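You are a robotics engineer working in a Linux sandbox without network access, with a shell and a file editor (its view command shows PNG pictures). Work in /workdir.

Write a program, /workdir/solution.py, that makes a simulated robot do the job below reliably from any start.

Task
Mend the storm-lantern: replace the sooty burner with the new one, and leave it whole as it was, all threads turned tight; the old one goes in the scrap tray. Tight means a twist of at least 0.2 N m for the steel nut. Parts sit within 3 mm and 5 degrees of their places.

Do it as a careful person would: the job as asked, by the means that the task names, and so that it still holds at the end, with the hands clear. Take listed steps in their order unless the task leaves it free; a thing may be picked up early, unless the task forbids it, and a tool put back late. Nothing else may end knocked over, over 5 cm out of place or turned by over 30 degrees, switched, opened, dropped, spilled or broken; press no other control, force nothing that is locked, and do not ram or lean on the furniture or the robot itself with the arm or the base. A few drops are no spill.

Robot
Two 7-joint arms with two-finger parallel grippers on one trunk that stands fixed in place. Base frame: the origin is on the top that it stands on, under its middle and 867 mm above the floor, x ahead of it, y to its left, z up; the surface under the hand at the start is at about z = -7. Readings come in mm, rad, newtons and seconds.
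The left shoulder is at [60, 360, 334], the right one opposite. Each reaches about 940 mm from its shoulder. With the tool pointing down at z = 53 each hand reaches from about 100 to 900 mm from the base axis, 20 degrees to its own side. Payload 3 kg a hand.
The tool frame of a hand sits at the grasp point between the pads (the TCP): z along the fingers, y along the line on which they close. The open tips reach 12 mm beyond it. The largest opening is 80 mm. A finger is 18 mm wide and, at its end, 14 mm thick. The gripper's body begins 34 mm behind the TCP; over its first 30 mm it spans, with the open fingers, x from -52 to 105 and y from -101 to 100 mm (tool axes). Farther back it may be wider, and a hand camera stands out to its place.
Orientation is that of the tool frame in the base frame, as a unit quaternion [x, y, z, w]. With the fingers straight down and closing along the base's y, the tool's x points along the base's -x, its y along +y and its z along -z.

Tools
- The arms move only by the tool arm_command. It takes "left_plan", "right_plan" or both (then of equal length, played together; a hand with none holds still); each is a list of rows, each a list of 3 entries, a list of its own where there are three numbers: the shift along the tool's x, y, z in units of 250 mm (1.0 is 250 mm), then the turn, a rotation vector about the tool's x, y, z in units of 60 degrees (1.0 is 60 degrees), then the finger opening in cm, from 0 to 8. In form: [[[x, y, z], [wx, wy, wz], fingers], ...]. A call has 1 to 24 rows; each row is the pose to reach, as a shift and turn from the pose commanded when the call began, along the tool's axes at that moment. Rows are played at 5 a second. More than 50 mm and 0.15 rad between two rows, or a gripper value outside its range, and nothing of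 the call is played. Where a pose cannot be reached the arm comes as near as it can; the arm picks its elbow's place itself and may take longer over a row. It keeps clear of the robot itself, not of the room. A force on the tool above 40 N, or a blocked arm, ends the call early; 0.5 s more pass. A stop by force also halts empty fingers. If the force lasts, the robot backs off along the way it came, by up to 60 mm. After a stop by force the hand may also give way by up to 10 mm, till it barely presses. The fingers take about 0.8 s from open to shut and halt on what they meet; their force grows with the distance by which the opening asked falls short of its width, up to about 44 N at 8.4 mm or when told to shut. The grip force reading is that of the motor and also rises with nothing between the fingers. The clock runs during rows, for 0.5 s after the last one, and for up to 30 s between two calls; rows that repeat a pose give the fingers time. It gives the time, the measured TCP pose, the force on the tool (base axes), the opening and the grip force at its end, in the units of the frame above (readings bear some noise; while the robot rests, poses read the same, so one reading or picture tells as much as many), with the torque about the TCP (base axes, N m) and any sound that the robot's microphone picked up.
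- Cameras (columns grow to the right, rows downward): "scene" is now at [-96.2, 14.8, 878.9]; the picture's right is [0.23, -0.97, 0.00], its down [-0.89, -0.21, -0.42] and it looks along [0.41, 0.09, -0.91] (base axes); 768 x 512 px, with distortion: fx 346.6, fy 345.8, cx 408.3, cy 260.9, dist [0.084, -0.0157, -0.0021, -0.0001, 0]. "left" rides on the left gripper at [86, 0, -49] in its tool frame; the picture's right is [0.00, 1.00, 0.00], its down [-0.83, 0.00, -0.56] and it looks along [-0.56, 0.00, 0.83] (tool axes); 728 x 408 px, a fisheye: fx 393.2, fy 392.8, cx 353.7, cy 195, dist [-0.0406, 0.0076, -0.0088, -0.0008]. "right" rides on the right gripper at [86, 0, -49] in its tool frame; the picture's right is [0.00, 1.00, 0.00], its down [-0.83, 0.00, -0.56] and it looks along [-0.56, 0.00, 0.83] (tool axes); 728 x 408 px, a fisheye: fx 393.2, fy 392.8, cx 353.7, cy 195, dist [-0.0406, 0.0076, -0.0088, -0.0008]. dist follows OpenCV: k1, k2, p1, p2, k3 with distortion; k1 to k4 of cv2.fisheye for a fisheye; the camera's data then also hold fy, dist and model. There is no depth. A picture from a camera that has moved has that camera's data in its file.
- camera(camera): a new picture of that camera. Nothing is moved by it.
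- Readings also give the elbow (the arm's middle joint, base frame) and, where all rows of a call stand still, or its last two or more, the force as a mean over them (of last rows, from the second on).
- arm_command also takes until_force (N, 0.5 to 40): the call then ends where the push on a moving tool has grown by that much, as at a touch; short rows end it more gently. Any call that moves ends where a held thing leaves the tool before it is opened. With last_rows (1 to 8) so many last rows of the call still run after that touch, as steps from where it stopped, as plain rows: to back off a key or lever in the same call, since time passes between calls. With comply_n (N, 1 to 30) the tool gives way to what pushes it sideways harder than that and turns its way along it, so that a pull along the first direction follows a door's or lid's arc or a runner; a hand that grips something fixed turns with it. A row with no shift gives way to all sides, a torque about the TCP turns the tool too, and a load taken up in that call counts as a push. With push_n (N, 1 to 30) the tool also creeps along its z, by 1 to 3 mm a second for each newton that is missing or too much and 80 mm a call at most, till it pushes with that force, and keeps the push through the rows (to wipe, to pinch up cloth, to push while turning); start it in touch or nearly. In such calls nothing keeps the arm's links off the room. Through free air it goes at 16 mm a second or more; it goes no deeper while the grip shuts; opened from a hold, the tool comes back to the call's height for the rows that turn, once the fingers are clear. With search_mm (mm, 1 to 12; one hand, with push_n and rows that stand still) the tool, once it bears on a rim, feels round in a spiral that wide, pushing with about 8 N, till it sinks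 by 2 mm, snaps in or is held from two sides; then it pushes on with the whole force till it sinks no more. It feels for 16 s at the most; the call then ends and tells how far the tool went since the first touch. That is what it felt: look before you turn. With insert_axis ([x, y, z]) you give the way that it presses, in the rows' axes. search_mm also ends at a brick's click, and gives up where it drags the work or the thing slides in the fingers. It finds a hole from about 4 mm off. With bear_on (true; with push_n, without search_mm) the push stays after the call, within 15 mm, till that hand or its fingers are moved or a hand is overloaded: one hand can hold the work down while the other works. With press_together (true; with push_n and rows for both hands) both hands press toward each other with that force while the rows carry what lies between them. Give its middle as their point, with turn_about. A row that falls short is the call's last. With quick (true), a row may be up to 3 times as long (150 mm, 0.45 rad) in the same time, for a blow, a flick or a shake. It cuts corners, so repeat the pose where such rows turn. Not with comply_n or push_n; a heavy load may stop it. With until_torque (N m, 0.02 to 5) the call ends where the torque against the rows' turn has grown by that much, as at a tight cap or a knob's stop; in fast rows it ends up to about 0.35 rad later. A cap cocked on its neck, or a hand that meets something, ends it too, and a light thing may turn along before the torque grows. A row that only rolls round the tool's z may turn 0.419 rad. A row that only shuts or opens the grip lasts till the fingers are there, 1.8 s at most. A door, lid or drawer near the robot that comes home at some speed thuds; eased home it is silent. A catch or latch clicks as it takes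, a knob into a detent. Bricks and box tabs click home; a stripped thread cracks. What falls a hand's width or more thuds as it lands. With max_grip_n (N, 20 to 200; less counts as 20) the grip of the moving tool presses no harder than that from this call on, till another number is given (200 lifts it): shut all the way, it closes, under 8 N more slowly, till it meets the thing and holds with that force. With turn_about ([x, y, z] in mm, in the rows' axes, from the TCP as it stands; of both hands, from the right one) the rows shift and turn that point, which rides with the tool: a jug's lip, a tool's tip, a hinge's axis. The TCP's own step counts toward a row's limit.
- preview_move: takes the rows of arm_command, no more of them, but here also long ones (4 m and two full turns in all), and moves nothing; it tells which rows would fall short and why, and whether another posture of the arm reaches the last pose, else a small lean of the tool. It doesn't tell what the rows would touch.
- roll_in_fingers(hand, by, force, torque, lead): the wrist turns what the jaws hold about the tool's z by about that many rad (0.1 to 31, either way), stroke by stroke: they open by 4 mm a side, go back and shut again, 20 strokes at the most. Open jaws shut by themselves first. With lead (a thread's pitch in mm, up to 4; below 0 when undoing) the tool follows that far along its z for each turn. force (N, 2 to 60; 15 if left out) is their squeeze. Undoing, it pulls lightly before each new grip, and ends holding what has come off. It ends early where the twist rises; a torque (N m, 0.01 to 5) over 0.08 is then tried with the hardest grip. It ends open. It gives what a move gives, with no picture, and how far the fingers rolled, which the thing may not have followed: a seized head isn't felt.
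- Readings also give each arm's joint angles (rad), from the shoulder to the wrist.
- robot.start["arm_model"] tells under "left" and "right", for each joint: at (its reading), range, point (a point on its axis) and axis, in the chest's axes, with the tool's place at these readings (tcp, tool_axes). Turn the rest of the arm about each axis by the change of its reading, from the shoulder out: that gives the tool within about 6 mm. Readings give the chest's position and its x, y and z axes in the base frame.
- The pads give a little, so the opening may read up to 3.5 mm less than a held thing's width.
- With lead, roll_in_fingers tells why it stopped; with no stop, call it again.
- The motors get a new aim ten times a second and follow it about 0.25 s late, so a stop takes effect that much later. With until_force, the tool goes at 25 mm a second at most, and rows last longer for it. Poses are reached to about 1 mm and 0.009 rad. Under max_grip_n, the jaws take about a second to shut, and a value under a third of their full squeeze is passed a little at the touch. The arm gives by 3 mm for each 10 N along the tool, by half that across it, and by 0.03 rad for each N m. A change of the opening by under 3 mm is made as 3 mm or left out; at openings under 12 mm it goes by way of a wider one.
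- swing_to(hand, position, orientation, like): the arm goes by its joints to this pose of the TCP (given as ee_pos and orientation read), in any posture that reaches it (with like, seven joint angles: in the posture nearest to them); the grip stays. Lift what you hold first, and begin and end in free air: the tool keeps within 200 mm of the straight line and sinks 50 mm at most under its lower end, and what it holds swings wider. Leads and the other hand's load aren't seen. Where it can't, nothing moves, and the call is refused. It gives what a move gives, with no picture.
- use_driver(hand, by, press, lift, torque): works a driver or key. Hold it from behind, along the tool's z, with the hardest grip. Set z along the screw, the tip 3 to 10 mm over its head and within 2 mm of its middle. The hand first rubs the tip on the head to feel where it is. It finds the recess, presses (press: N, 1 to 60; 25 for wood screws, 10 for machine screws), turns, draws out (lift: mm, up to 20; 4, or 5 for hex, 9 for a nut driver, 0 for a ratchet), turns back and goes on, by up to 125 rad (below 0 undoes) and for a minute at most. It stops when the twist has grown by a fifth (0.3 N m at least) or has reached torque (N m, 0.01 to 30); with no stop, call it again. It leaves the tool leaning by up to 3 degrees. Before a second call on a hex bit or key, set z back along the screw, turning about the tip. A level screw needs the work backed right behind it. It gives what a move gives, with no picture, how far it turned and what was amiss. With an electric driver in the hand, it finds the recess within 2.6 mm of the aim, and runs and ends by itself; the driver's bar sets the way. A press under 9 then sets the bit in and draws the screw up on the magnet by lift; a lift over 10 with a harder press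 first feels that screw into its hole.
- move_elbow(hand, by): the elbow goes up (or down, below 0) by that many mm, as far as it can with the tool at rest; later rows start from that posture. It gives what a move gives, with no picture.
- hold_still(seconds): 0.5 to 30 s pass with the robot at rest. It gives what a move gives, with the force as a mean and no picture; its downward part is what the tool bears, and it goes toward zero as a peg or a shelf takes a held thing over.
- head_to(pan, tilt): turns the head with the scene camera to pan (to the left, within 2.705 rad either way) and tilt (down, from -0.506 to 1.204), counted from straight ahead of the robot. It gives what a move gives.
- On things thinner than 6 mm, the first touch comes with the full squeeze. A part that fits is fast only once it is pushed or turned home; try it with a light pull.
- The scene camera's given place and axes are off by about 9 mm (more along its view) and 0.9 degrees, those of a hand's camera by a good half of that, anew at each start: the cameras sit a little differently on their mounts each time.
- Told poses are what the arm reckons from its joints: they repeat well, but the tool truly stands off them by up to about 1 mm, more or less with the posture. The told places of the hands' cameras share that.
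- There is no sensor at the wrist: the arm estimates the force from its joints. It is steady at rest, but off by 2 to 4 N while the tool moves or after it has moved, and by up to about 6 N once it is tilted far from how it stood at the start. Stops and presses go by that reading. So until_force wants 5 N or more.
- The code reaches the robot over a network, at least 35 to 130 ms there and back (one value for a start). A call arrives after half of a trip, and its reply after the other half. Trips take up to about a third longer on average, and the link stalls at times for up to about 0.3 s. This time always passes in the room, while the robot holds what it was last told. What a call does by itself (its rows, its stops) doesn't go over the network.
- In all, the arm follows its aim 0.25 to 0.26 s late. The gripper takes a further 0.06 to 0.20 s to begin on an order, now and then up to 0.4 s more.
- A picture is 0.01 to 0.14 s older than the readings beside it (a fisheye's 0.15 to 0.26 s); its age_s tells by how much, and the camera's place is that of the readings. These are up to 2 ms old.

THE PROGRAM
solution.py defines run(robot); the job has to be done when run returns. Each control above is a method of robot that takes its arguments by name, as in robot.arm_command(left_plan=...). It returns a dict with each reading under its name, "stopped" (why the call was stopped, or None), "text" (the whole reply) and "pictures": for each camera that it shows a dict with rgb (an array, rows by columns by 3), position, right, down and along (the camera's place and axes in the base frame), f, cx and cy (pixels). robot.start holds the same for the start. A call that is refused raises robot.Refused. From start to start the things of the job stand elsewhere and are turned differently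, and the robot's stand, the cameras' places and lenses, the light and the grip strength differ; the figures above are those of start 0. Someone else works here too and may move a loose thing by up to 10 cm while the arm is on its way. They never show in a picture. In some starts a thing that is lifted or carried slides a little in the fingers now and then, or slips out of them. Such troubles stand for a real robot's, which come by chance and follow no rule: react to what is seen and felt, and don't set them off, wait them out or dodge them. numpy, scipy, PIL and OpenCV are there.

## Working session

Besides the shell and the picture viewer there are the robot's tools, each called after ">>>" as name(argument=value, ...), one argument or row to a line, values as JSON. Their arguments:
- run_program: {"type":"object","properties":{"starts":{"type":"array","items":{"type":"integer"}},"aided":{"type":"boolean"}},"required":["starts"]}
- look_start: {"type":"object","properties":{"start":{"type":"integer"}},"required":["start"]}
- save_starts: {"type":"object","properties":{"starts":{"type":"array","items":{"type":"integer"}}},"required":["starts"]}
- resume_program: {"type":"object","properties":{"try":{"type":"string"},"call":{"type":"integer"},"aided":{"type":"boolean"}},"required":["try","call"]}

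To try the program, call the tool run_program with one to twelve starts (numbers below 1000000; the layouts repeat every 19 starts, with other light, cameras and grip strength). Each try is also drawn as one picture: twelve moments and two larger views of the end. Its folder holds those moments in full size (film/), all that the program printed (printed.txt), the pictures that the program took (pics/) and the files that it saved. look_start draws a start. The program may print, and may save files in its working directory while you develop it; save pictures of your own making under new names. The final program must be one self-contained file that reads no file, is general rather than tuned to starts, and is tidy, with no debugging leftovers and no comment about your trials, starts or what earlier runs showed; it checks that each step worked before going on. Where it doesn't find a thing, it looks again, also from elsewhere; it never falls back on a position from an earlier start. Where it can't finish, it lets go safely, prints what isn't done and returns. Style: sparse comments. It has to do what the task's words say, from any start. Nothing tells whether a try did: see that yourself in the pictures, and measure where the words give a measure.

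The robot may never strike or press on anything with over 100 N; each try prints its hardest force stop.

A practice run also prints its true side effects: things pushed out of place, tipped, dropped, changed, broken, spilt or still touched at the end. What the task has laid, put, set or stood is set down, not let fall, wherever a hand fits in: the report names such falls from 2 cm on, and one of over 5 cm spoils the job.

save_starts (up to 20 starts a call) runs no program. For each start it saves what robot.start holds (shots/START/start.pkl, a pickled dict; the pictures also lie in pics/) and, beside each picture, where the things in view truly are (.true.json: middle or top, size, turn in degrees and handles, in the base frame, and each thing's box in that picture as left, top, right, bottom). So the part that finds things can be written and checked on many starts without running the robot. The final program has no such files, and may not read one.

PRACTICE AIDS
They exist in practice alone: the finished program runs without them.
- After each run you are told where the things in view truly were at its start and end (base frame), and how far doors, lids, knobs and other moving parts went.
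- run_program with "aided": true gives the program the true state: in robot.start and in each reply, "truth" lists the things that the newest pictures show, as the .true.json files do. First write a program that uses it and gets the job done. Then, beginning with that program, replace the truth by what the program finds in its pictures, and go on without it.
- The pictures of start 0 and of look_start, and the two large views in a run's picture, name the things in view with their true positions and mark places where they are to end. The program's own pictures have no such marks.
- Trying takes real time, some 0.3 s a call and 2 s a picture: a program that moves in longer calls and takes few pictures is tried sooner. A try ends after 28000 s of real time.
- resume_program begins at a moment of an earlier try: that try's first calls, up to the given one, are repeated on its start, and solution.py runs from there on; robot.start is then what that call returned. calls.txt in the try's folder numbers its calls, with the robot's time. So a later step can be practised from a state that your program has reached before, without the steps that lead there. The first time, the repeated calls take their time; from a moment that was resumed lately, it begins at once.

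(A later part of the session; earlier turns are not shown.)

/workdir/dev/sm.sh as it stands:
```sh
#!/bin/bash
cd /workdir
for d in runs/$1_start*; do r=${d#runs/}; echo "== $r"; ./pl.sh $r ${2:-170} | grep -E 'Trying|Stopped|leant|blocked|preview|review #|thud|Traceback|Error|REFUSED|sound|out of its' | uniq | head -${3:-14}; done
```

```bash
cd /workdir && sed -n 1,360p src/d_job.py
```

```text
# ---------------------------------------------------------------- handling

SURE = 0.36  # the share of its outline that a thing has to show
STEEP = -.55  # the fingers point down by at least this much
TRIES = 20


class Handler:
    """Finds things, takes parts and puts them down."""

    def __init__(self, robot, things):
        self.arms, self.things, self.bench = [Arm(robot, 'left'), Arm(robot, 'right')], things, Bench()
        self.active, self.booked = self.arms[0], []
        self.misfit = self.detours = self.fumbles = 0

    @property
    def scene(self):
        return [thing for thing in self.things if not thing.lost and not getattr(thing.base, 'lost', False)]

    def others(self, thing):
        return [other for other in self.things if other.base is thing or other in self.scene and other is not thing]

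    def obstacles(self, *but):
        """Points on the robot and on things; as hands come from above, the space under a thing counts too."""
        clouds = [thing.points for thing in self.scene if thing not in but and thing.base not in self.arms]
        return np.concatenate([TRUNK] + [points[::1 + 2 * bool(drop)] - UP * drop for points in clouds
                                         for drop in np.arange(0, max(points[:, 2].min() - 30, 1), 40)])

    def effort(self, arm, pose):
        if pose[2, 2] > STEEP or any(max(apart(pose, other)) < 25 for other in arm.refused):
            return np.inf
        return arm.strain(pose) + (arm is not self.active)

    def crowding(self, arm, pose, gap, points):
        corners = carry(pose, CORNERS)
        gaps = np.r_[hand_gaps(pose, gap, points), (corners[:, 2] - self.bench.level(corners[:, :2])).min()]
        if gaps.min() < 1.2:
            return np.inf
        links = arm.link_gap(pose, points[len(TRUNK):])
        clutter = min(*hand_gaps(pose, gap, self.bench.clutter), arm.link_gap(pose, self.bench.clutter))
        if clutter < 3 and self.bench.overhang(pose[:2, 3]) > 150:
            return np.inf
        return (4 / gaps).sum() + 20 * np.exp(-links / 9) + 18 * np.exp(-clutter / 22) + 15 * (clutter < 3)

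    def choose(self, options, gap, points):
        """Of options (extra cost, arm, hand pose), the one of least cost in all, with that cost."""
        best = np.inf, None, None
        rated = [(extra + self.effort(arm, pose), arm, pose) for extra, arm, pose in options if extra < np.inf]
        for cost, arm, pose in sorted(rated, key=FIRST):
            if cost >= best[0]:
                break
            cost += self.crowding(arm, pose, gap, points)
            if cost < best[0]:
                best = cost, arm, pose
        return best

    def travel(self, arm, goal, target=None):
        """With the other arm parked, go to the goal; a target is where the hand is to go from there."""
        self.active, arm.parked, arm.target = arm, False, goal if target is None else target
        for other in self.arms:
            if other is not arm:
                self.park(other)
        far = self.cross(arm, goal)
        arm.straighten(.35 if far else .9)
        if far and not arm.can_reach(goal, arm.target):
            arm.refuse('the arm cannot get there')
        if max(apart(arm.aim, goal)) > 2:
            arm.move(goal, step=30 if hand_gaps(goal, arm.gap, self.bench.clutter).min() > 8 else 8)

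    def park(self, arm):
        if not arm.parked:
            self.cross(arm, arm.rest)
            arm.tuck()

    def cross(self, arm, goal):
        """Go up and over to above the goal, no higher than things demand; tell whether that was far."""
        things, blocks = self.obstacles(), laden(carry(arm.load.pose, arm.load.cloud)) if arm.load else HAND
        points = np.r_[things, self.bench.clutter]
        way = max(apart(raised(arm.aim, (goal - arm.aim)[2, 3]), goal))
        if way < 4:
            return False
        least = 240 if len(self.scene) < len(self.things) else 170 if way > 60 else -np.inf
        z = max(min(arm.aim[2, 3], goal[2, 3]), least + (arm.load.height if arm.load else 0))
        while True:
            up, over = (raised(pose, max(z - pose[2, 3], 0)) for pose in (arm.aim, goal))
            if z > 380 or all(hand_gaps(pose, arm.gap, points, blocks).min() > 14
                              and arm.link_gap(pose, things[len(TRUNK):]) > 25 for pose in arm.path(up, over, step=20)):
                break
            z += 20
        for pose in (up, over):
            if max(apart(arm.aim, pose)) > 2:
                arm.move(pose, step=30 if arm.load else 45)
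        return way > 20

    def survey(self, shift=0):
        views = []
        for arm in sorted(self.arms, key=lambda arm: arm is not self.active):
            for y in () if arm.load else (160, 480) if arm is self.active else (480, 160):
                self.travel(arm, hand_pose((344 + 50 * abs(shift), y * arm.sign + 70 * shift, 390), 25 * shift, 30))
                views.append(arm.snap())
        return views

    def look_at(self, thing):
        """A picture from close by of where the thing is thought to be, if a free hand can take one."""
        target, others = np.r_[thing.centre[:2], thing.points[:, 2].max()], self.others(thing)

        def hidden(eye):
            return np.any([solid.cut(carry(inv(other.world), thing.points[::12]), carry(inv(other.world), eye))[0]
                           for other in others if other.base is not thing for solid in other.solids], axis=0).mean()

        options = []
        for arm, yaw, pitch, distance in product(self.arms, range(0, 360, 20), (-20, 0, 25, 50), (130, 185, 240)):
            pose = backed(hand_pose(target, yaw, pitch), distance)
            if not arm.load and self.effort(arm, pose) < np.inf:
                options.append((distance / 30 + 15 * hidden((pose @ arm.camera.pose)[:3, 3]), arm, pose))
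        _, arm, pose = self.choose(options, 80, self.obstacles(thing))
        if arm is None:
            return []
        arm.gap = 80
        self.travel(arm, pose)
        return [arm.snap()]

    def locate(self, thing, views=None):
        """Look for a thing where it was last, then all over the table; only a close look settles it."""
        for shift in (0, 1, -1):
            dismissed = []
            for _ in range(4):
                if thing.pose is not None:
                    place, close = thing.bulk, self.look_at(thing)
                    seen = close and find(close, thing, self.others(thing), self.bench, dismissed) > SURE
                    if seen and norm(thing.bulk - place) < 60:
                        thing.lost = False
                        if isinstance(thing, Part) and thing.seated:
                            thing.attach(thing.home)
                        return
                    dismissed.append(place)
                    if seen:
                        continue
                views = views or self.survey(shift)
                if not find(views, thing, self.others(thing), self.bench, dismissed):
                    thing.pose = None
            views = None
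        raise Failure(f'the {thing.name} was not found')

    def watch(self, arm, thing):
        """Bring what the hand holds, a thing and what it stands on up to date with a new picture."""
        views = [arm.snap()]
        if arm.load and not arm.load.lost:
            self.follow_load(views, arm.load)
        if thing.base is None:
            self.follow(views, thing)
        elif thing is not arm.load:
            self.follow(views, thing.base)
            if not isinstance(thing, Nut):
                thing.pose = frame((*thing.pose[:2, 3], thing.seat[2, 3]))
            if track(views, thing, thing.spread(1, 2 if isinstance(thing, Nut) else .1), self.scene) < SURE / 2:
                self.lose(thing)
                raise Setback(f'the {thing.name} is not in its place')

    @staticmethod
    def lose(part):
        part.attach(None)
        part.lost = True

    def follow(self, views, thing):
        if in_sight(views, thing, self.scene) < 40:
            return
        before, rise = thing.pose, 2
        if thing.solids is TANK and abs(self.bench.top - before[2, 3]) < 5:
            thing.pose, rise = raised(before, self.bench.top - before[2, 3]), .1
        if track(views, thing, thing.spread(3, rise), self.scene) < SURE:
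            thing.lost, thing.pose = True, before
            if find(views, thing, self.others(thing), self.bench) < SURE:
                thing.pose = before
            raise Setback(f'the {thing.name} is not where it was')
        if max(apart(before, thing.pose)) > 8:
            raise Setback(f'the {thing.name} has moved')

    def follow_load(self, views, part):
        """A held part may slide down, or swivel between the pads."""
        held, down = part.pose, -part.base.world[2, :3] * (1, 0, 1)
        best, spread = (SURE / 2, held), (4, .1, 2 if part.paint == 'glass' else 4, .3, 6, .3 if part.round else 4)
        for angle in sorted(range(-90, 91, 15), key=abs):
            for slide in (0, 4, 8):
                part.pose = frame(down * slide, (0, angle, 0)) @ held
                score = track(views, part, spread, self.scene) * min(in_sight(views, part, self.scene) / 90, 1)
                best = max(best, (score - slide / 150 - (apart(held, part.pose)[1] > 8) / 9, part.pose), key=FIRST)
            if best[0] > SURE:
                break
        part.pose = best[1]
        if apart(held, part.pose)[1] > 8:
            raise Setback(f'the {part.name} has turned in the fingers')

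    def grasps(self, part, pose, gone=()):
        """For each arm and way of holding the part at that pose: the least cost and the hand's pose."""
        points, found = np.r_[self.obstacles(part, *gone), carry(pose, part.cloud)], {}
        floor = carry(pose, part.cloud)[:, 2].min()
        if not part.round:
            ways = [(0,), (180,)]
        elif abs(pose[2, 2]) > .95:
            ways = [range(0, 360, 6)]
        else:
            ways = [bearing(pose[2]) + np.array([0, 180])]
        for (way, spins), bend in product(enumerate(ways), range(-180, 180, 10)):
            hands = [pose @ hand_pose(UP * (part.waist if bend else part.height), spin, bend) for spin in spins]
            hands = [raised(hand, max(floor + 2 - carry(hand, CORNERS[:8])[:, 2].min(), 0)) for hand in hands]
            for arm in self.arms:
                cost, _, hand = self.choose([(0, arm, hand) for hand in hands], part.gap, points)
                if hand is not None:
                    found[arm, bend, way] = cost, hand
        return found

    def rests(self, part, grasp):
        """The tilts at which a part can be set down from that grasp, the most upright first."""
        grasp = frame(turn=UP * (90 - bearing(grasp[:, 1]))) @ grasp
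        tilts = (90,) if part.lost else part.tilts
        hands = {s * tilt: part.resting(s * tilt, 0) @ grasp for tilt in tilts for s in (1, -1)}
        return [tilt for tilt, hand in hands.items() if hand[2, 2] < STEEP and carry(hand, CORNERS)[:, 2].min() > 1.2]

    def best_grasp(self, part, onward):
        """One of the onward grasps if that is handy, else one from which the part can be set down better."""
        options = []
        detour = 20 + 8 * self.detours + min((cost for cost, _ in onward.values()), default=0)
        for key, (cost, hand) in self.grasps(part, part.world).items():
            if key in onward:
                options.append((cost + onward[key][0], key, hand))
            for tilt in self.rests(part, inv(part.world) @ hand)[:1]:
                options.append((cost + detour + abs(tilt), key, hand))
        if not options:
            self.make_way(part)
            part.lost = part.base is None and self.fumbles == 2
            self.stuck(f'no hand can get at the {part.name}')
        return min(options, key=FIRST)[1:]

    def take(self, part, onward=None):
        self.unload()
        self.fumbles += 1
        if self.fumbles > 2 and self.fumbles % 2 and part.width < 40:
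            arm = self.fish(part)
        else:
            (arm, *_), hand = self.best_grasp(part, onward or {})
            self.close_in(arm, part, hand)
        arm.grip(part)
        self.lift(arm, part)
        self.fumbles = 0

    def fish(self, part):
        """Bring the fingers round the bulk of a small part, however it lies; it counts as lost till it is put down."""
        place, gap = part.bulk, part.gap + 8
        hands = [hand_pose(place, yaw, pitch) for yaw in range(0, 360, 10) for pitch in (0, 20, -20, 40)]
        options = [(2 * rise + 6 * abs(hand[:3, 1] @ part.world[:3, 2]), arm, raised(hand, rise))
                   for arm, hand, rise in product(self.arms, hands, range(0, 16, 2))]
        _, arm, hand = self.choose(options, gap, self.obstacles(part))
        self.lose(part)
        if arm is None:
            self.stuck(f'no hand can get at the {part.name}')
        arm.gap = gap
        self.travel(arm, backed(hand, 45), hand)
        arm.creep(hand)
        arm.refused.append(hand)
        part.pose = frame(place - UP * part.radius) @ part.resting(90, bearing(hand[:3, 1]) + 90)
        return arm

    def unload(self):
        for arm in self.arms:
            if arm.load:
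                self.set_aside(arm.load)

    def make_way(self, part):
        """Move a bigger part that stands close by."""
        near = [other for other in self.others(part) if isinstance(other, Part) and other.base is None
                and other.width > part.width and norm((other.bulk - part.bulk)[:2]) < 130]
        if near:
            self.book(part, part.world, self.grasps(part, part.world, near))
            self.take(min(near, key=lambda other: norm(other.bulk - part.bulk)))
            self.unload()

    def stuck(self, trouble):
        """With no way left, those that were given up get another chance."""
        for arm in self.arms:
            arm.refused.clear()
        raise Setback(trouble)

    def close_in(self, arm, part, hand):
        """Bring the open fingers round the part, looking from above what it stands on and from close by."""
        grasp, arm.gap = inv(part.world) @ hand, part.gap
        above = part.base.top - carry(part.pose, UP * part.height)[2] if part.base else 0
        for rise in (above + 5, 0) if above > 10 else (0,):
            self.travel(arm, raised(backed(part.world @ grasp, 36), rise), part.world @ grasp)
            self.watch(arm, part)
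        arm.settle(backed(part.world @ grasp, 22))
        arm.creep(part.world @ grasp)

    def lift(self, arm, part):
        """Draw the gripped part up, and see that what it sat on stays behind."""
        home, start = part.base, arm.aim
        arm.hold(part)
        arm.move(raised(start, part.depth + 4) if home else raised(backed(start, 24), 8), step=4 if home else 8)
        views = [arm.snap()] if home else []
        if in_sight(views, home, self.scene) > 40 and track(views, home, home.spread(3, .1), self.scene) < SURE:
            arm.move(start, step=4)
            self.release(arm, home)
            raise Setback(f'the {part.name} did not come free')

    def spare_places(self, part, tilt):
        """Poses for the part on free wood on or near the board, with their costs."""
        room = self.bench.room(self.others(part))
        spots, space = GRID[::5, ::5].reshape(-1, 2), room[::5, ::5].ravel()
        edge, foot = self.bench.overhang(spots), max(part.width, part.top * bool(tilt)) / 2
        costs = (norm(spots - part.centre[:2], axis=1) / 120 + (edge.clip(0) / 50) ** 1.5
                 + (25 + .7 * part.top + part.radius - space).clip(0) / 15)
        free = (spots[:, 0] > 170 + np.abs(spots[:, 1]).clip(0, 360) / 3) & (np.minimum(space, np.abs(edge)) > foot + 9)
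        rests = [part.resting(tilt, yaw) for yaw in range(0, 360, 30)]
        for k, rest in product(np.flatnonzero(free)[costs[free].argsort()[:180]], rests):
            pose = frame((*spots[k], self.bench.level(spots[k]))) @ rest
            if sample(room, cells(carry(pose, part.cloud))[None]).min() > 10:
                yield costs[k] + apart(pose, part.world)[1] / 400, pose

    def retake_cost(self, part, pose, takers):
        """How awkward it would be to take the part from that pose; a lying one so that it can be stood up."""
        tilt = round(norm(swing(UP, pose[:3, 2])))
        hands = [pose @ hand_pose(UP * (part.waist if bend else part.height), spin, bend)
                 for bend in {share * tilt for share in (0, .4, -.4, .8, -.8)}
                 for spin in range(0, 360, 45 if part.round and not tilt else 180)]
        options = [(extra, arm, hand) for arm, extra in takers.items() for hand in hands]
        return min(self.choose(options, part.gap, self.obstacles(part))[0], 80)

    def book(self, part, pose, grasps):
        """Keep other parts away from the room that this one and its best grasp need at that pose."""
        for _, hand in sorted(grasps.values(), key=FIRST)[:1]:
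            self.booked.append((part, hand, laden(carry(inv(hand) @ pose, part.cloud))))

    def best_place(self, part, arm, grasp, takers):
        """The cost and pose of the best place for a part that is held like that and is to be taken again."""
        points, best = self.obstacles(part), (np.inf, None)
        for tilt in self.rests(part, grasp):
            for cost, pose in self.spare_places(part, tilt):
                if cost < best[0]:
                    cost += self.choose([(0, arm, pose @ grasp)], part.gap, points)[0]
                if cost < best[0]:
                    cost += sum(60 / (1 + hand_gaps(hand, other.gap, carry(pose, part.cloud), blocks).min())
                                for other, hand, blocks in self.booked if other is not part)
                if cost < best[0]:
                    cost += self.retake_cost(part, pose, dict.fromkeys(self.arms, 0) if tilt else takers) / 2
                if cost < best[0]:
                    best = cost, pose
            if best[1] is not None:
                break
        return best

    def set_aside(self, part, onward=None):
        """Put the held part where it can be taken again: by the same hand, or by one with an onward grasp."""
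        arm = part.base
        takers = {key[0]: cost for key, (cost, _) in sorted((onward or {}).items(), key=lambda item: -item[1][0])}
        takers = {taker: cost - min(takers.values()) for taker, cost in takers.items()} or {arm: 0}
        _, pose = self.best_place(part, arm, inv(part.pose), takers)
        if pose is None:
            part.pose = arm.grasp  # the table will right a part that has swivelled
            self.stuck(f'there is no room for the {part.name}')
        self.detours += 1
```

```bash
cd /workdir && sed -n 361,705p src/d_job.py
```

```text
        self.set_down(part, pose @ inv(part.pose), None)

    def set_down(self, part, hand, home):
        """Lower the part till it bears on the table or the tray."""
        arm, place = part.base, inv(world_of(home)) @ hand @ part.pose
        self.travel(arm, raised(hand, 70), hand)
        self.watch(arm, home or part)
        hand = world_of(home) @ place @ inv(part.pose)
        arm.move(raised(hand, 24), step=20)
        if not arm.move(raised(hand, -16), step=1.8, until_force=7):
            arm.refuse(f'nothing took the weight of the {part.name}')
        # A touch that comes early by the same height twice in a row is the table's after all.
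        before, self.misfit = self.misfit, arm.world[2, 3] - hand[2, 3]
        if self.misfit > 3 and abs(self.misfit - before) > 2 and not part.lost:
            arm.move(raised(arm.aim, 20), step=10)
            arm.refuse(f'something lies under the {part.name}')
        self.release(arm, None)

    def release(self, arm, home):
        part = arm.load
        arm.let_go(home)
        arm.move(backed(arm.aim, 36), step=15)
        if not part.lost:
            self.watch(arm, part)


# ---------------------------------------------------------------- the job

TIGHT = 0.22  # N m


class Repair(Handler):
    def __init__(self, robot):
        lantern = self.lantern = Thing('lantern', TANK, 160)
        self.tray, self.nuts = Thing('scrap tray', TRAY), [Nut(lantern, x) for x in POSTS]
        self.hood = Part('hood', HOOD, lantern, (0, 0, 151.5), 26, 16.5, 16.5, 65, 80)
        self.chimney = Part('chimney', CHIMNEY, lantern, (0, 0, 49), 9, 101, 95, 55, 80, squeeze=20, tilts=(0, 90))
        self.sooty, self.new = (
            Part(name, burner(paint, wick), lantern, (0, 0, 39), 10, 32, 20, 33, 48, tilts=(0, 51, 90, 121))
            for name, paint, wick in (('sooty burner', 'soot', 'soot'), ('new burner', 'brass', 'white')))
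        fitted = [*self.nuts, self.hood, self.chimney, self.sooty]
        for part in fitted:
            part.pose, part.base, part.lost = raised(part.seat, -THREAD * (part in self.nuts)), self.lantern, False
        super().__init__(robot, [self.lantern, self.tray, self.new, *fitted])
        self.plans = {}

    def steps(self):
        yield 'draw the hands back', self.draw_back
        yield 'find the lantern, the tray and the new burner', self.get_bearings
        yield 'plan where to set things aside', self.allot
        yield 'get the new burner ready', self.prepare
        yield from self.opening()
        yield 'put the sooty burner in the scrap tray', self.scrap
        yield from self.closing()
        for _ in range(2):
            yield 'make sure that the new burner sits in its socket', self.review

    def opening(self):
        for nut in self.nuts:
            yield 'undo a nut and set it aside', partial(self.unscrew, nut)
        for part in (self.hood, self.chimney):
            yield f'take the {part.name} off', partial(self.remove, part)

    def closing(self):
        for part in (self.new, self.chimney, self.hood):
            yield f'fit the {part.name}', partial(self.install, part)
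        for nut in self.nuts:
            yield 'put a nut on and run it down', partial(self.run_down, nut)
        for nut in self.nuts[::-1]:
            yield 'tighten a nut', partial(self.tighten, nut)

    def attempt(self, step):
        """Repeat a step till it tells that it is done."""
        self.detours = self.fumbles = 0
        for arm in self.arms:
            arm.refused.clear()
        for _ in range(TRIES):
            try:
                for arm in self.arms:
                    arm.recover()
                for thing in self.things:
                    if thing.lost and thing.pose is not None and thing.base not in self.arms:
                        self.locate(thing)
                if step():
                    return
            except (Setback, self.active.robot.Refused) as trouble:
                print(f'Trying again: {trouble}')
        raise Failure('it went wrong too often')

    def draw_back(self):
        for arm in self.arms:
            arm.draw_back()
        return True

    def get_bearings(self):
        views = self.survey()
        self.locate(self.lantern, views)
        self.calibrate()
        for thing in (self.new, self.tray):
            thing.lost = find(views, thing, self.others(thing), self.bench) == 0
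        self.bench.chart(views, self.scene, self.lantern)
        for thing in (self.new, self.tray):
            self.locate(thing, views)
        return True

    def calibrate(self):
        """Find how the cameras sit on the hands, from looks at the lantern from all round."""
        views, free, mounts = [], {self.lantern: (9, 9, 9, .01, .01, 9)}, {}
        for arm in sorted(self.arms, key=lambda arm: arm is not self.active):
            own = list(self.circle(arm, self.lantern.centre))
            views += own
            free[arm.camera], mounts[arm.camera] = (4, 4, 4, .6, .6, .6), arm.camera.pose
            for slacks in ((18, 14) + COARSE, COARSE):
                fit(views, free, self.scene, slacks)
            if len(own) < 2 or min(match([view], self.lantern, self.scene) for view in views) < SURE:
                for camera, mount in mounts.items():
                    camera.pose = mount
                self.lantern.lost = True
                raise Setback('the looks at the lantern do not agree')

    def circle(self, arm, target):
        away, middle = unit((target - arm.shoulder) * (1, 1, 0)), bearing(target - arm.shoulder) - 45 * arm.sign
        for turn, pitch in ((0, 25), (-60, 0), (-120, 0), (60, 0), (120, 0)):
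            options = [(abs(slant - pitch) / 5 + abs(out) / 60 + rise / 50, arm,
                        backed(hand_pose(target + out * away, middle + turn, slant), 90 + rise))
                       for slant in (0, 25) for out in (0, 50, -50, 100) for rise in (0, 50)]
            _, _, pose = self.choose(options, 80, self.obstacles())
            if pose is not None:
                with suppress(Setback):
                    self.travel(arm, pose)
                    yield arm.snap()

    def allot(self):
        """Before anything is set aside, book the room that the hands and the hood will need."""
        fitted, hood = [thing for thing in self.things if thing.base is self.lantern], self.hood
        for part, pose in ((self.new, self.new.goal), (self.sooty, raised(self.tray.world, 4))):
            self.book(part, pose, self.grasps(part, pose, fitted))
        best = np.inf, hood.world
        for (arm, *_), (cost, hand) in sorted(self.grasps(hood, hood.world, fitted).items(), key=lambda item: item[1][0])[:6]:
            extra, pose = self.best_place(hood, arm, inv(hood.world) @ hand, {arm: 0})
            best = min(best, (2 * cost + extra, pose), key=FIRST)
        self.plans[hood] = self.grasps(hood, best[1], fitted)
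        self.book(hood, best[1], self.plans[hood])
        return True

    def prepare(self):
        """While the table is still clear, stand the new burner where the hand that will fit it can take it."""
        part = self.new
        onward = self.grasps(part, part.goal, [thing for thing in self.things if thing.base is self.lantern])
        if part.base is None:
            key, hand = self.best_grasp(part, onward)
            if key in onward or not onward or self.detours > 4:
                self.book(part, part.world, {key: (0, hand)})
                return True
            self.take(part, onward)
        self.set_aside(part, onward)

    def remove(self, part):
        if part.base is self.lantern:
            self.take(part, self.plans.get(part))
        self.unload()
        return True

    def scrap(self):
        part, floor = self.sooty, raised(self.tray.world, 4)
        if part.base is None and (np.abs(carry(inv(floor), part.bulk)) < (42, 32, 32)).all():
            return True
        poses = [floor @ part.resting(90, yaw) for yaw in (90, 270) if part.tilt > 25] + [floor]
        onward = {key: grasp for pose in poses for key, grasp in self.grasps(part, pose).items()}
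        if part.base not in self.arms:
            self.take(part, onward)
        options = [(abs(tilt) / 5, part.base, floor @ part.resting(tilt, yaw) @ inv(part.pose))
                   for tilt in self.rests(part, inv(part.pose)) for yaw in range(0, 360, 10)]
        _, _, hand = self.choose(options, part.gap + 4, self.obstacles())
        if hand is None:
            self.set_aside(part, onward)
        else:
            self.set_down(part, hand, self.tray)

    def install(self, part):
        if part.base is self.lantern:
            return True
        if part.base is None:
            self.take(part, self.grasps(part, part.goal))
        arm, seat = part.base, part.goal
        options = [(0, arm, turned(seat, spin) @ inv(part.pose)) for spin in range(0, 360, 4 if part.round else 360)]
        _, _, hand = self.choose(options, part.gap, self.obstacles())
        if hand is None or part.lost:
            self.set_aside(part, self.grasps(part, seat))
        else:
            self.insert(part, inv(self.lantern.world) @ hand @ part.pose)

    def insert(self, part, place):
        """Lower the held part into its place, feeling round a little where it lands too high."""
        def hand(x=0, y=0):
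            return self.lantern.world @ place @ frame((x, y, 0)) @ inv(part.pose)

        arm = part.base
        for height in (max(part.depth + 45, self.lantern.top + 15 - place[2, 3]), part.depth + 10):
            self.travel(arm, raised(hand(), height), hand())
            self.watch(arm, self.lantern)
        for offset in ((0, 0), (1.1, 0), (-1.1, 0), (0, 1.1), (0, -1.1), (2.2, 0), (-2.2, 0)):
            home = hand(*offset)
            arm.settle(raised(home, part.depth + 2))
            arm.move(raised(home, 1.5 if part in self.nuts else -1), step=2, until_force=7)
            if arm.world[2, 3] - home[2, 3] < 4.5:
                return self.release(arm, self.lantern)
            arm.move(raised(home, part.depth + 10), step=5)
            self.watch(arm, self.lantern)
        self.set_aside(part)
        raise Setback(f'the {part.name} did not go into its place')

    def stroke(self, nut, short):
        """The longest turn that one grip can give the nut: its angle, the arm, and its clockwise end.
        The fingers have room to open at its ends; all along it if it may be cut short."""
        points, options = self.obstacles(nut), []
        for pitch, arm in product((0, 20, -15, 30), self.arms):
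            if pitch and any(option[0] > (60 if short else 170) for option in options):
                break
            middle = bearing(nut.centre - arm.shoulder) - 45 * arm.sign
            poses = [hand_pose(nut.centre, middle + 4 * k, pitch) for k in range(-37, 38)]
            roomy = [hand_gaps(raised(pose, -3 * short), nut.gap, points).min() > 1.2 for pose in poses]
            free = [self.effort(arm, pose) + self.effort(arm, backed(pose, 36)) < np.inf
                    and (wide or not short and hand_gaps(pose, nut.width, points).min() > 1)
                    for pose, wide in zip(poses, roomy)]
            for _, span in groupby(range(len(poses)), free.__getitem__):
                ends = [k for k in span if free[k] and roomy[k]]
                if ends:
                    options.append((4 * (ends[-1] - ends[0]), arm, poses[ends[0]]))
        if short and not any(option[0] > 45 for option in options):
            return self.stroke(nut, False)
        if not any(option[0] > 30 for option in options):
            self.stuck('no hand can turn the nut')
        return max(options, key=lambda option: option[0] * (1.4 if option[1] is self.active else 1))

    def grip_nut(self, nut, sense, squeeze, short=False):
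        """Grip the nut afresh for a turn in that sense; give the arm and the angle that it has room for."""
        angle, arm, hand = self.stroke(nut, short)
        hand = turned(hand, angle * (sense < 0))
        if apart(arm.aim, backed(hand, 36))[0] < 4:
            arm.revolve(arm.polar(hand)[5] - arm.polar(arm.aim)[5])
        self.close_in(arm, nut, hand)
        if not -1 < nut.turns - nut.sunk < 1.8:
            nut.turns = min(nut.sunk + .6, THREAD)
            raise Setback('the nut has not followed its thread')
        arm.grip(nut, squeeze)
        return arm, angle

    @staticmethod
    def turn_nut(arm, nut, angle):
        yaw = arm.polar(arm.world)[5]
        try:
            arm.revolve(angle, angle / 360)
        finally:
            nut.wind((yaw - arm.polar(arm.world)[5]) / 360)

    def leave_nut(self, arm, nut):
        """Open no wider than the hood's cap allows."""
        room = hand_gaps(arm.aim, nut.width, self.obstacles(nut))[0]
        arm.fingers(float(np.clip(nut.width + 2 * room - 3, nut.width + 4, nut.gap)))
        arm.move(backed(arm.aim, 36), step=20 if room > 6 else 4)
        arm.gap = nut.gap

    def unscrew(self, nut):
        while nut.base is self.lantern:
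            arm, angle = self.grip_nut(nut, 1, 200 if nut.turns > THREAD - .1 else 30)
            self.turn_nut(arm, nut, angle)
            if nut.turns > -.2:
                self.leave_nut(arm, nut)
            else:
                self.lift(arm, nut)
        return self.remove(nut)

    def run_down(self, nut):
        if nut.base is not self.lantern:
            nut.turns = 0
            return self.install(nut)
        while nut.turns < THREAD - .15:
            left = 360 * (THREAD - .1 - nut.turns)
            arm, angle = self.grip_nut(nut, -1, 20, short=left < 300)
            if nut.turns < 1.5:
                arm.move(raised(arm.aim, -.6))
            self.turn_nut(arm, nut, -min(angle, left))
            self.leave_nut(arm, nut)
        return True

    def tighten(self, nut):
        """Turn in short steps, pressing the lantern onto the table, till the twist has been felt for a while."""
        arm, angle = self.grip_nut(nut, -1, 200, short=True)
        arm.move(raised(arm.aim, -4))
        idle, stood, felt = arm.twist, self.lantern.pose, 0
        for _ in range(angle // 8):
            arm.revolve(-8, turn=4)
            felt += arm.twist - idle > TIGHT
            track([arm.snap()], self.lantern, self.lantern.spread(3, .1), self.scene)
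            dragged = apart(stood, self.lantern.pose)[1] > 4
            if dragged or felt > 6:
                break
        self.leave_nut(arm, nut)
        self.watch(arm, nut)
        return (dragged or felt > 3) and nut.sunk > THREAD - 1.5

    def review(self):
        """Look at the new burner through the glass; if it has jumped out of its socket, fit it anew."""
        for _ in range(3):
            self.new.pose = self.new.seat
            views = self.look_at(self.new)
            if not views:
                return True
            self.follow(views, self.lantern)
            score = track(views, self.new, self.new.spread(1, 1), self.scene)
            wick = views[0].project(carry(self.new.world, [[self.new.solids[-1].middle - UP]]))
            if score + sample(likeness(views[0].tones(), 'steel'), wick).item() / 2 > .42:
                return True
            self.active.refused.append(self.active.aim)
        print('The new burner is out of its socket: opening the lantern again')
        for _, step in self.opening():
            self.attempt(step)
        self.lose(self.new)
        for _, step in self.closing():
            self.attempt(step)
        return True

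    def finish(self):
        """Put down whatever is still held and take the hands away."""
        for _ in range(TRIES):
            with suppress(Setback):
                for arm in self.arms:
                    arm.recover()
                self.unload()
        for arm in 2 * self.arms:
            with suppress(Setback):
                self.park(arm)


def run(robot):
    job = Repair(robot)
    steps = list(job.steps())
    try:
        while steps:
            job.attempt(steps[0][1])
            steps.pop(0)
    except Failure as trouble:
        print(f'Stopped: {trouble}. Not done: ' + '; '.join(name for name, _ in steps))
    job.finish()
```

```bash
cd /workdir && cat dev/hook.py && cat dev/fault.py && cat dev/plan1.py && cat pl.sh && cat dev/ctx.sh
```

```text
# ======== dev hook
import pickle, time, traceback
np.set_printoptions(precision=1, suppress=True, linewidth=220)
LOG, STATE = [], dict(truth=[], clock=0, t0=time.time())
NAMES = {'lantern': ('red lantern tank', 92.7), 'hood': ('red lantern hood', 21.5), 'nut': ('steel nut', 7.5), 'chimney': ('glass chimney', 55), 'sooty burner': ('sooty burner', 23), 'new burner': ('new burner', 23), 'scrap tray': ('scrap tray', 11)}
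def err(t):
    n, h = NAMES[t.name]
    if t.pose is None: return t.name + ' None'
    c = carry(t.world, UP * h)
    ts = sorted([x for x in STATE['truth'] if x['name'] == n and 'centre' in x], key=lambda x: norm(c - x['centre']))
    if not ts: return '%s at %s y%.1f t%.0f' % (t.name, c, bearing(t.world[:3, 0]), t.tilt)
    x = ts[0]
    return '%s %s err %s' % (t.name, np.array(x['centre'], int), c - x['centre']) + ('' if t.round else ' yaw %d e%.1f' % (x['yaw'], wrap(bearing(t.world[:3, 0]) - x['yaw'], 180))) + (' tilt %.0f/%d' % (t.tilt, x.get('tilt', 0)) if t.tilt > .6 or x.get('tilt') else '')
import builtins
OUT = open('log.txt', 'w')
def print(*a): builtins.print(*a, file=OUT, flush=True)
def say(*a): print('%6.1f' % STATE['clock'], *a)
class Spy:
    def __init__(s, r): s.r, s.start, s.Refused, s.n = r, r.start, r.Refused, 0
    def __getattr__(s, name):
        def call(**k):
            s.n += 1
            try: rep = getattr(s.r, name)(**k)
            except s.Refused as e: say('REFUSED', name, str(e)[:150]); raise
            if rep.get('truth'): STATE['truth'] = rep['truth']
            STATE['clock'] = rep.get('clock', STATE['clock']); STATE['n'] = s.n
            if name == 'arm_command':
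                side = 'left' if 'left_plan' in k else 'right'
                LOG.append(dict(kind='call', n=s.n, side=side, args=k, rep={a: b for a, b in rep.items() if a != 'pictures'}))
                extra = [l for l in rep['text'].split('\n') if not l.startswith(('clock', 'left_', 'right_', 'chest', 'head ', 'left joints', 'right joints', 'hardest press', 'stops so far'))]
                if extra or rep['stopped']: say('   #%d' % s.n, side, np.array(rep[side + '_ee_pos']), 'f', rep[side + '_wrist_force'], [e[:110] for e in extra])
            if name == 'swing_to': say('   swing', k['hand'][0], np.array(rep[k['hand'] + '_joint angles']), np.array(rep[k['hand'] + '_ee_pos'], int), rep['stopped'] or '')
            if name == 'preview_move' and 'fall short' in rep['text']: say('   preview', rep['text'][:200].replace('\n', ' '))
            return rep
        return call
def wrap_method(cls, name, after):
    old = getattr(cls, name)
    def new(self, *a, **k):
        out = None
        try:
            out = old(self, *a, **k)
            return out
        finally:
            try: after(self, out, *a, **k)
            except Exception: traceback.print_exc()
    setattr(cls, name, new)
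def state():
    j = STATE['job']
    return [(t.name, t.pose, getattr(t.base, 'name', getattr(t.base, 'side', None)), t.lost) for t in j.things]
def on_snap(arm, v):
    STATE['view'] = v
    LOG.append(dict(kind='pic', n=STATE['n'], side=arm.side, lens={k: x for k, x in v.lens.items() if k != 'rgb'}, tool=v.tool, camera=arm.camera.pose, opening=arm.opening, truth=STATE['truth'], before=state()))
def on_watch(j, out, arm, t, *a, **k):
    v = [STATE['view']]; [l for l in LOG if l['kind'] == 'pic'][-1]['after'] = state()
    ts = list(dict.fromkeys([x for x in (t.base, t, arm.load) if isinstance(x, Thing)]))
    say('  watch #%d' % STATE['n'], arm.side[0], ' | '.join('%s s%.2f' % (err(x), match(v, x, [x] + j.others(x))) + (' rel %s' % carry(x.pose, UP * x.height) if x.base else '') for x in ts))
wrap_method(Arm, 'snap', on_snap)
wrap_method(Handler, 'watch', on_watch)
wrap_method(Handler, '__init__', lambda j, o, *a: STATE.update(job=j))
wrap_method(Handler, 'locate', lambda j, o, t, *a: say(' located #%d' % STATE['n'], 'LOST' * t.lost, err(t), 's%.2f' % match([STATE['view']], t, [t] + j.others(t)) if t.pose is not None else ''))
wrap_method(Repair, 'review', lambda j, o: say(' review #%d' % STATE['n'], err(j.new), 's%.2f' % match([STATE['view']], j.new, j.scene)))
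plain_find = find
def find(views, t, *a, **k):
    s = plain_find(views, t, *a, **k); say('  find #%d' % STATE['n'], len(views), 's%.2f' % s, err(t)); return s
wrap_method(Repair, 'calibrate', lambda j, o: say(' calibrated', *[x for arm in j.arms for x in (arm.camera.pose[:3, 3], rotvec(arm.camera.pose))], err(j.lantern)))
wrap_method(Repair, 'attempt', lambda j, o, step: say('DONE #%d' % STATE['n'], getattr(step, 'func', step).__name__, [getattr(a, 'name', a) for a in getattr(step, 'args', [])], 'real %.0f' % (time.time() - STATE['t0'])))
wrap_method(Bench, 'chart', lambda b, o, *a: LOG.append(dict(kind='bench', **vars(b))))
def on_grip(arm, o, part, *a):
    rep = [l for l in LOG if l['kind'] == 'call'][-1]['rep']
    say('  grip #%d' % STATE['n'], arm.side[0], arm.world[:3, 3], 'off', (arm.world - arm.aim)[:3, 3], 'yaw %.0f lean %.0f' % (arm.polar(arm.world)[5], norm(arm.polar(arm.world)[3:5])), 'w', arm.opening, 'gf', rep[arm.side + '_finger_force'], 'f', np.array(rep[arm.side + '_wrist_force']), 'elb %.0f' % rep[arm.side + '_elbow'][2], err(part))
wrap_method(Arm, 'grip', on_grip)
wrap_method(Arm, 'revolve', lambda arm, o, angle, *a, **k: arm.opening < 28 and say('  turn', angle, 'w', arm.opening, 'tz', arm.twist, [(int(x['centre'][2]), int(x['yaw'])) for x in STATE['truth'] if x['name'] in ('steel nut', 'red lantern tank')]))
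wrap_method(Handler, 'fish', lambda j, o, part: say(' FISH #%d' % STATE['n'], err(part)))
plain_run = run
def run(robot):
    try:
        plain_run(Spy(robot))
    except Exception:
        print(traceback.format_exc())
    finally:
        pickle.dump(LOG, open('log.pkl', 'wb'))

# ======== fault injection (dev only)
FAULT = dict(plan=None, holds={}, at=None)
old_hold, old_plan = Arm.hold, Arm.plan
def hold(arm, part):
    old_hold(arm, part)
    if FAULT['plan'] is None:
        rng = FAULT['rng'] = np.random.default_rng(int(abs(arm.robot.start['pictures']['left']['f']) * 1000))
        FAULT['plan'] = PLAN(rng); say('FAULTS', FAULT['plan'])
    key = part.name.split()[0] + ('-' if norm((part.world - part.goal)[:2, 3]) < 8 else '+')
    FAULT['at'] = None
    if key in FAULT['plan']:
        FAULT['plan'].remove(key); FAULT['at'] = arm.aim[2, 3] + FAULT['rng'].uniform(25, {'nut-': 65, 'hood-': 75}.get(key, 160))
def plan(arm, poses):
    out = old_plan(arm, poses)
    if FAULT['at'] and arm.load and len(poses) > 1 and apart(poses[0], arm.aim)[0] < 50 and poses[-1][2, 3] > FAULT['at']:
        k = next(k for k, p in enumerate(poses) if p[2, 3] > FAULT['at'])
        p = raised(poses[k], FAULT['at'] - poses[k][2, 3])
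        say('DROP', arm.load.name, p[:3, 3]); FAULT['at'] = None
        out = old_plan(arm, poses[:k] + [p] * 5 + poses[k:] + poses[-1:] * 4)
        for row in out[arm.side + '_plan'][k:k + 5]: row[2] = min(arm.load.width + 12, 80) / 10
    return out
Arm.hold, Arm.plan = hold, plan
def PLAN(rng): return ['sooty-', 'new+'] + list(rng.choice(['nut-', 'nut-', 'chimney-', 'chimney+', 'nut+', 'hood+'], 1))
#!/bin/sh
grep -v '^ *$' runs/$1/log.txt | sed "s/'hardest press[^']*',* *//; s/'stops so far[^']*',* *//; s/'stopped in row [0-9]* ([a-z]* hand): the force on the tool changed by.*/TOUCH/; s/stopped in row//" | grep -v '\[\]$' | sed 's/  */ /g; s/\[ /[/g; s/ \]/]/g' | cut -c1-${2:-210}
#!/bin/bash
cd /workdir; ./pl.sh $1 ${5:-200} | awk -v p="$2" -v b=$3 -v e=$4 '$0 ~ p && !f {f=NR} {a[NR]=$0} END {for(i=f-b;i<=f+e;i++) print a[i]}'
```

```bash
cd /workdir && dev/sm.sh 023 150 10
```

```text
== 023_start50
Trying again: the hand met something
 223.2 #110 right [193.6 42.1 271.6] f [0.0, -0.6, 2.5] ['heard: thud']
Trying again: the new burner left the fingers
Trying again: the sooty burner left the fingers
Trying again: no hand can get at the sooty burner
 933.3 #521 left [320.1 60.2 186.1] f [1.5, -0.2, -0.6] ['heard: thud']
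Trying again: the nut left the fingers
Trying again: the hand met something
1458.2 review #888 new burner [230 -99 67] err [-0.3 -0.6 -0.6] s0.45
1458.2 review #889 new burner [230 -99 67] err [-0.2 -0.6 -1.1] s0.46
== 023_start53
 231.1 #102 left [371.2 362.6 341.9] f [0.3, 1.3, 0.8] ['heard: thud']
Trying again: the new burner left the fingers
Trying again: a pose was out of reach
 311.3 #137 right [358.5 -19.3 32.9] f [0.0, 1.0, -0.2] ['the right wrist leant on something, up to 5 N']
 315.1 #138 right [358.9 -19.4 9.5] f [-0.8, 1.2, 0.9] ['the right wrist leant on something, up to 7 N', TOUCH
Trying again: the sooty burner left the fingers
Trying again: no hand can get at the sooty burner
Trying again: the sooty burner has moved
1055.5 #577 right [359.3 -19.8 185.4] f [-1.3, 1.7, -0.7] ['heard: thud']
Trying again: the nut left the fingers
== 023_start54
Trying again: the looks at the lantern do not agree
 514.2 #296 left [437.1 530.2 322.3] f [-0.1, 0.7, -2.1] ['heard: thud']
Trying again: the new burner left the fingers
Trying again: a pose was out of reach
Trying again: the sooty burner left the fingers
Trying again: no hand can get at the sooty burner
Stopped: it went wrong too often. Not done: put the sooty burner in the scrap tray; fit the new burner; fit the chimney; fit the hood; put a nut on an
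== 023_start57
Trying again: the new burner left the fingers
Trying again: the sooty burner left the fingers
 920.1 #532 right [398.4 304.5 185.8] f [-0.5, -2.3, 3.3] ['heard: thud']
Trying again: the nut left the fingers
1496.9 review #925 new burner [239 146 68] err [0.1 -0.4 -0.6] s0.45
1496.9 review #926 new burner [239 146 68] err [0.3 -0.3 -0.6] s0.46
== 023_start58
Trying again: something lies under the nut
Trying again: the sooty burner left the fingers
Trying again: the new burner left the fingers
Trying again: the hand met something
 828.2 #485 left [360.9 -240.4 186.] f [-1.0, 1.0, 1.6] ['heard: thud']
Trying again: the nut left the fingers
 899.5 #533 left [263.3 32.5 201.6] f [-1.4, 0.7, 2.6] ['heard: thud']
Trying again: the nut is not in its place
Trying again: the nut is not where it was
Trying again: no hand can get at the nut
== 023_start59
Trying again: the looks at the lantern do not agree
Stopped: it went wrong too often. Not done: find the lantern, the tray and the new burner; plan where to set things aside; get the new burner ready; u
== 023_start62
 231.9 #99 right [173.7 175.4 202.] f [-1.4, -0.6, -1.3] ['heard: thud']
Trying again: the new burner left the fingers
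Trying again: no hand can get at the new burner
Stopped: it went wrong too often. Not done: get the new burner ready; undo a nut and set it aside; undo a nut and set it aside; take the hood off; tak
== 023_start63
Trying again: the looks at the lantern do not agree
Trying again: the sooty burner left the fingers
Trying again: no hand can get at the sooty burner
Stopped: it went wrong too often. Not done: put the sooty burner in the scrap tray; fit the new burner; fit the chimney; fit the hood; put a nut on an
== 023_start64
 630.5 #335 left [225.6 -183.5 241.7] f [1.4, 1.4, -0.3] ['heard: thud']
Trying again: the sooty burner left the fingers
Trying again: the new burner left the fingers
Trying again: the new burner did not go into its place
1085.1 #653 left [320.2 -19.3 185.2] f [0.1, -0.2, -2.1] ['heard: thud']
Trying again: the nut left the fingers
Trying again: the hand met something
1617.6 review #1008 new burner [227 -186 64] err [0.2 0.2 -0.4] s0.45
1617.6 review #1009 new burner [227 -186 64] err [0.5 0. -0.4] s0.47
== 023_start65
 189.7 preview left hand would fall short: row 3 (row 3: the arm would meet the robot's body; short by 3.0 mm and 0.0 rad; no clear posture reaches th
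Trying again: the arm cannot get there
Trying again: no hand can get at the new burner
 213.8 #98 left [188.2 286.6 321.7] f [1.2, 1.9, -1.3] ['heard: thud']
Trying again: the new burner left the fingers
Trying again: the nut left the fingers
Trying again: the lantern is not where it was
Trying again: the nut is not in its place
 709.8 #361 left [298.8 100.1 225.8] f [-1.2, 2.5, -1.2] ['heard: thud']
Trying again: the hood has turned in the fingers
```

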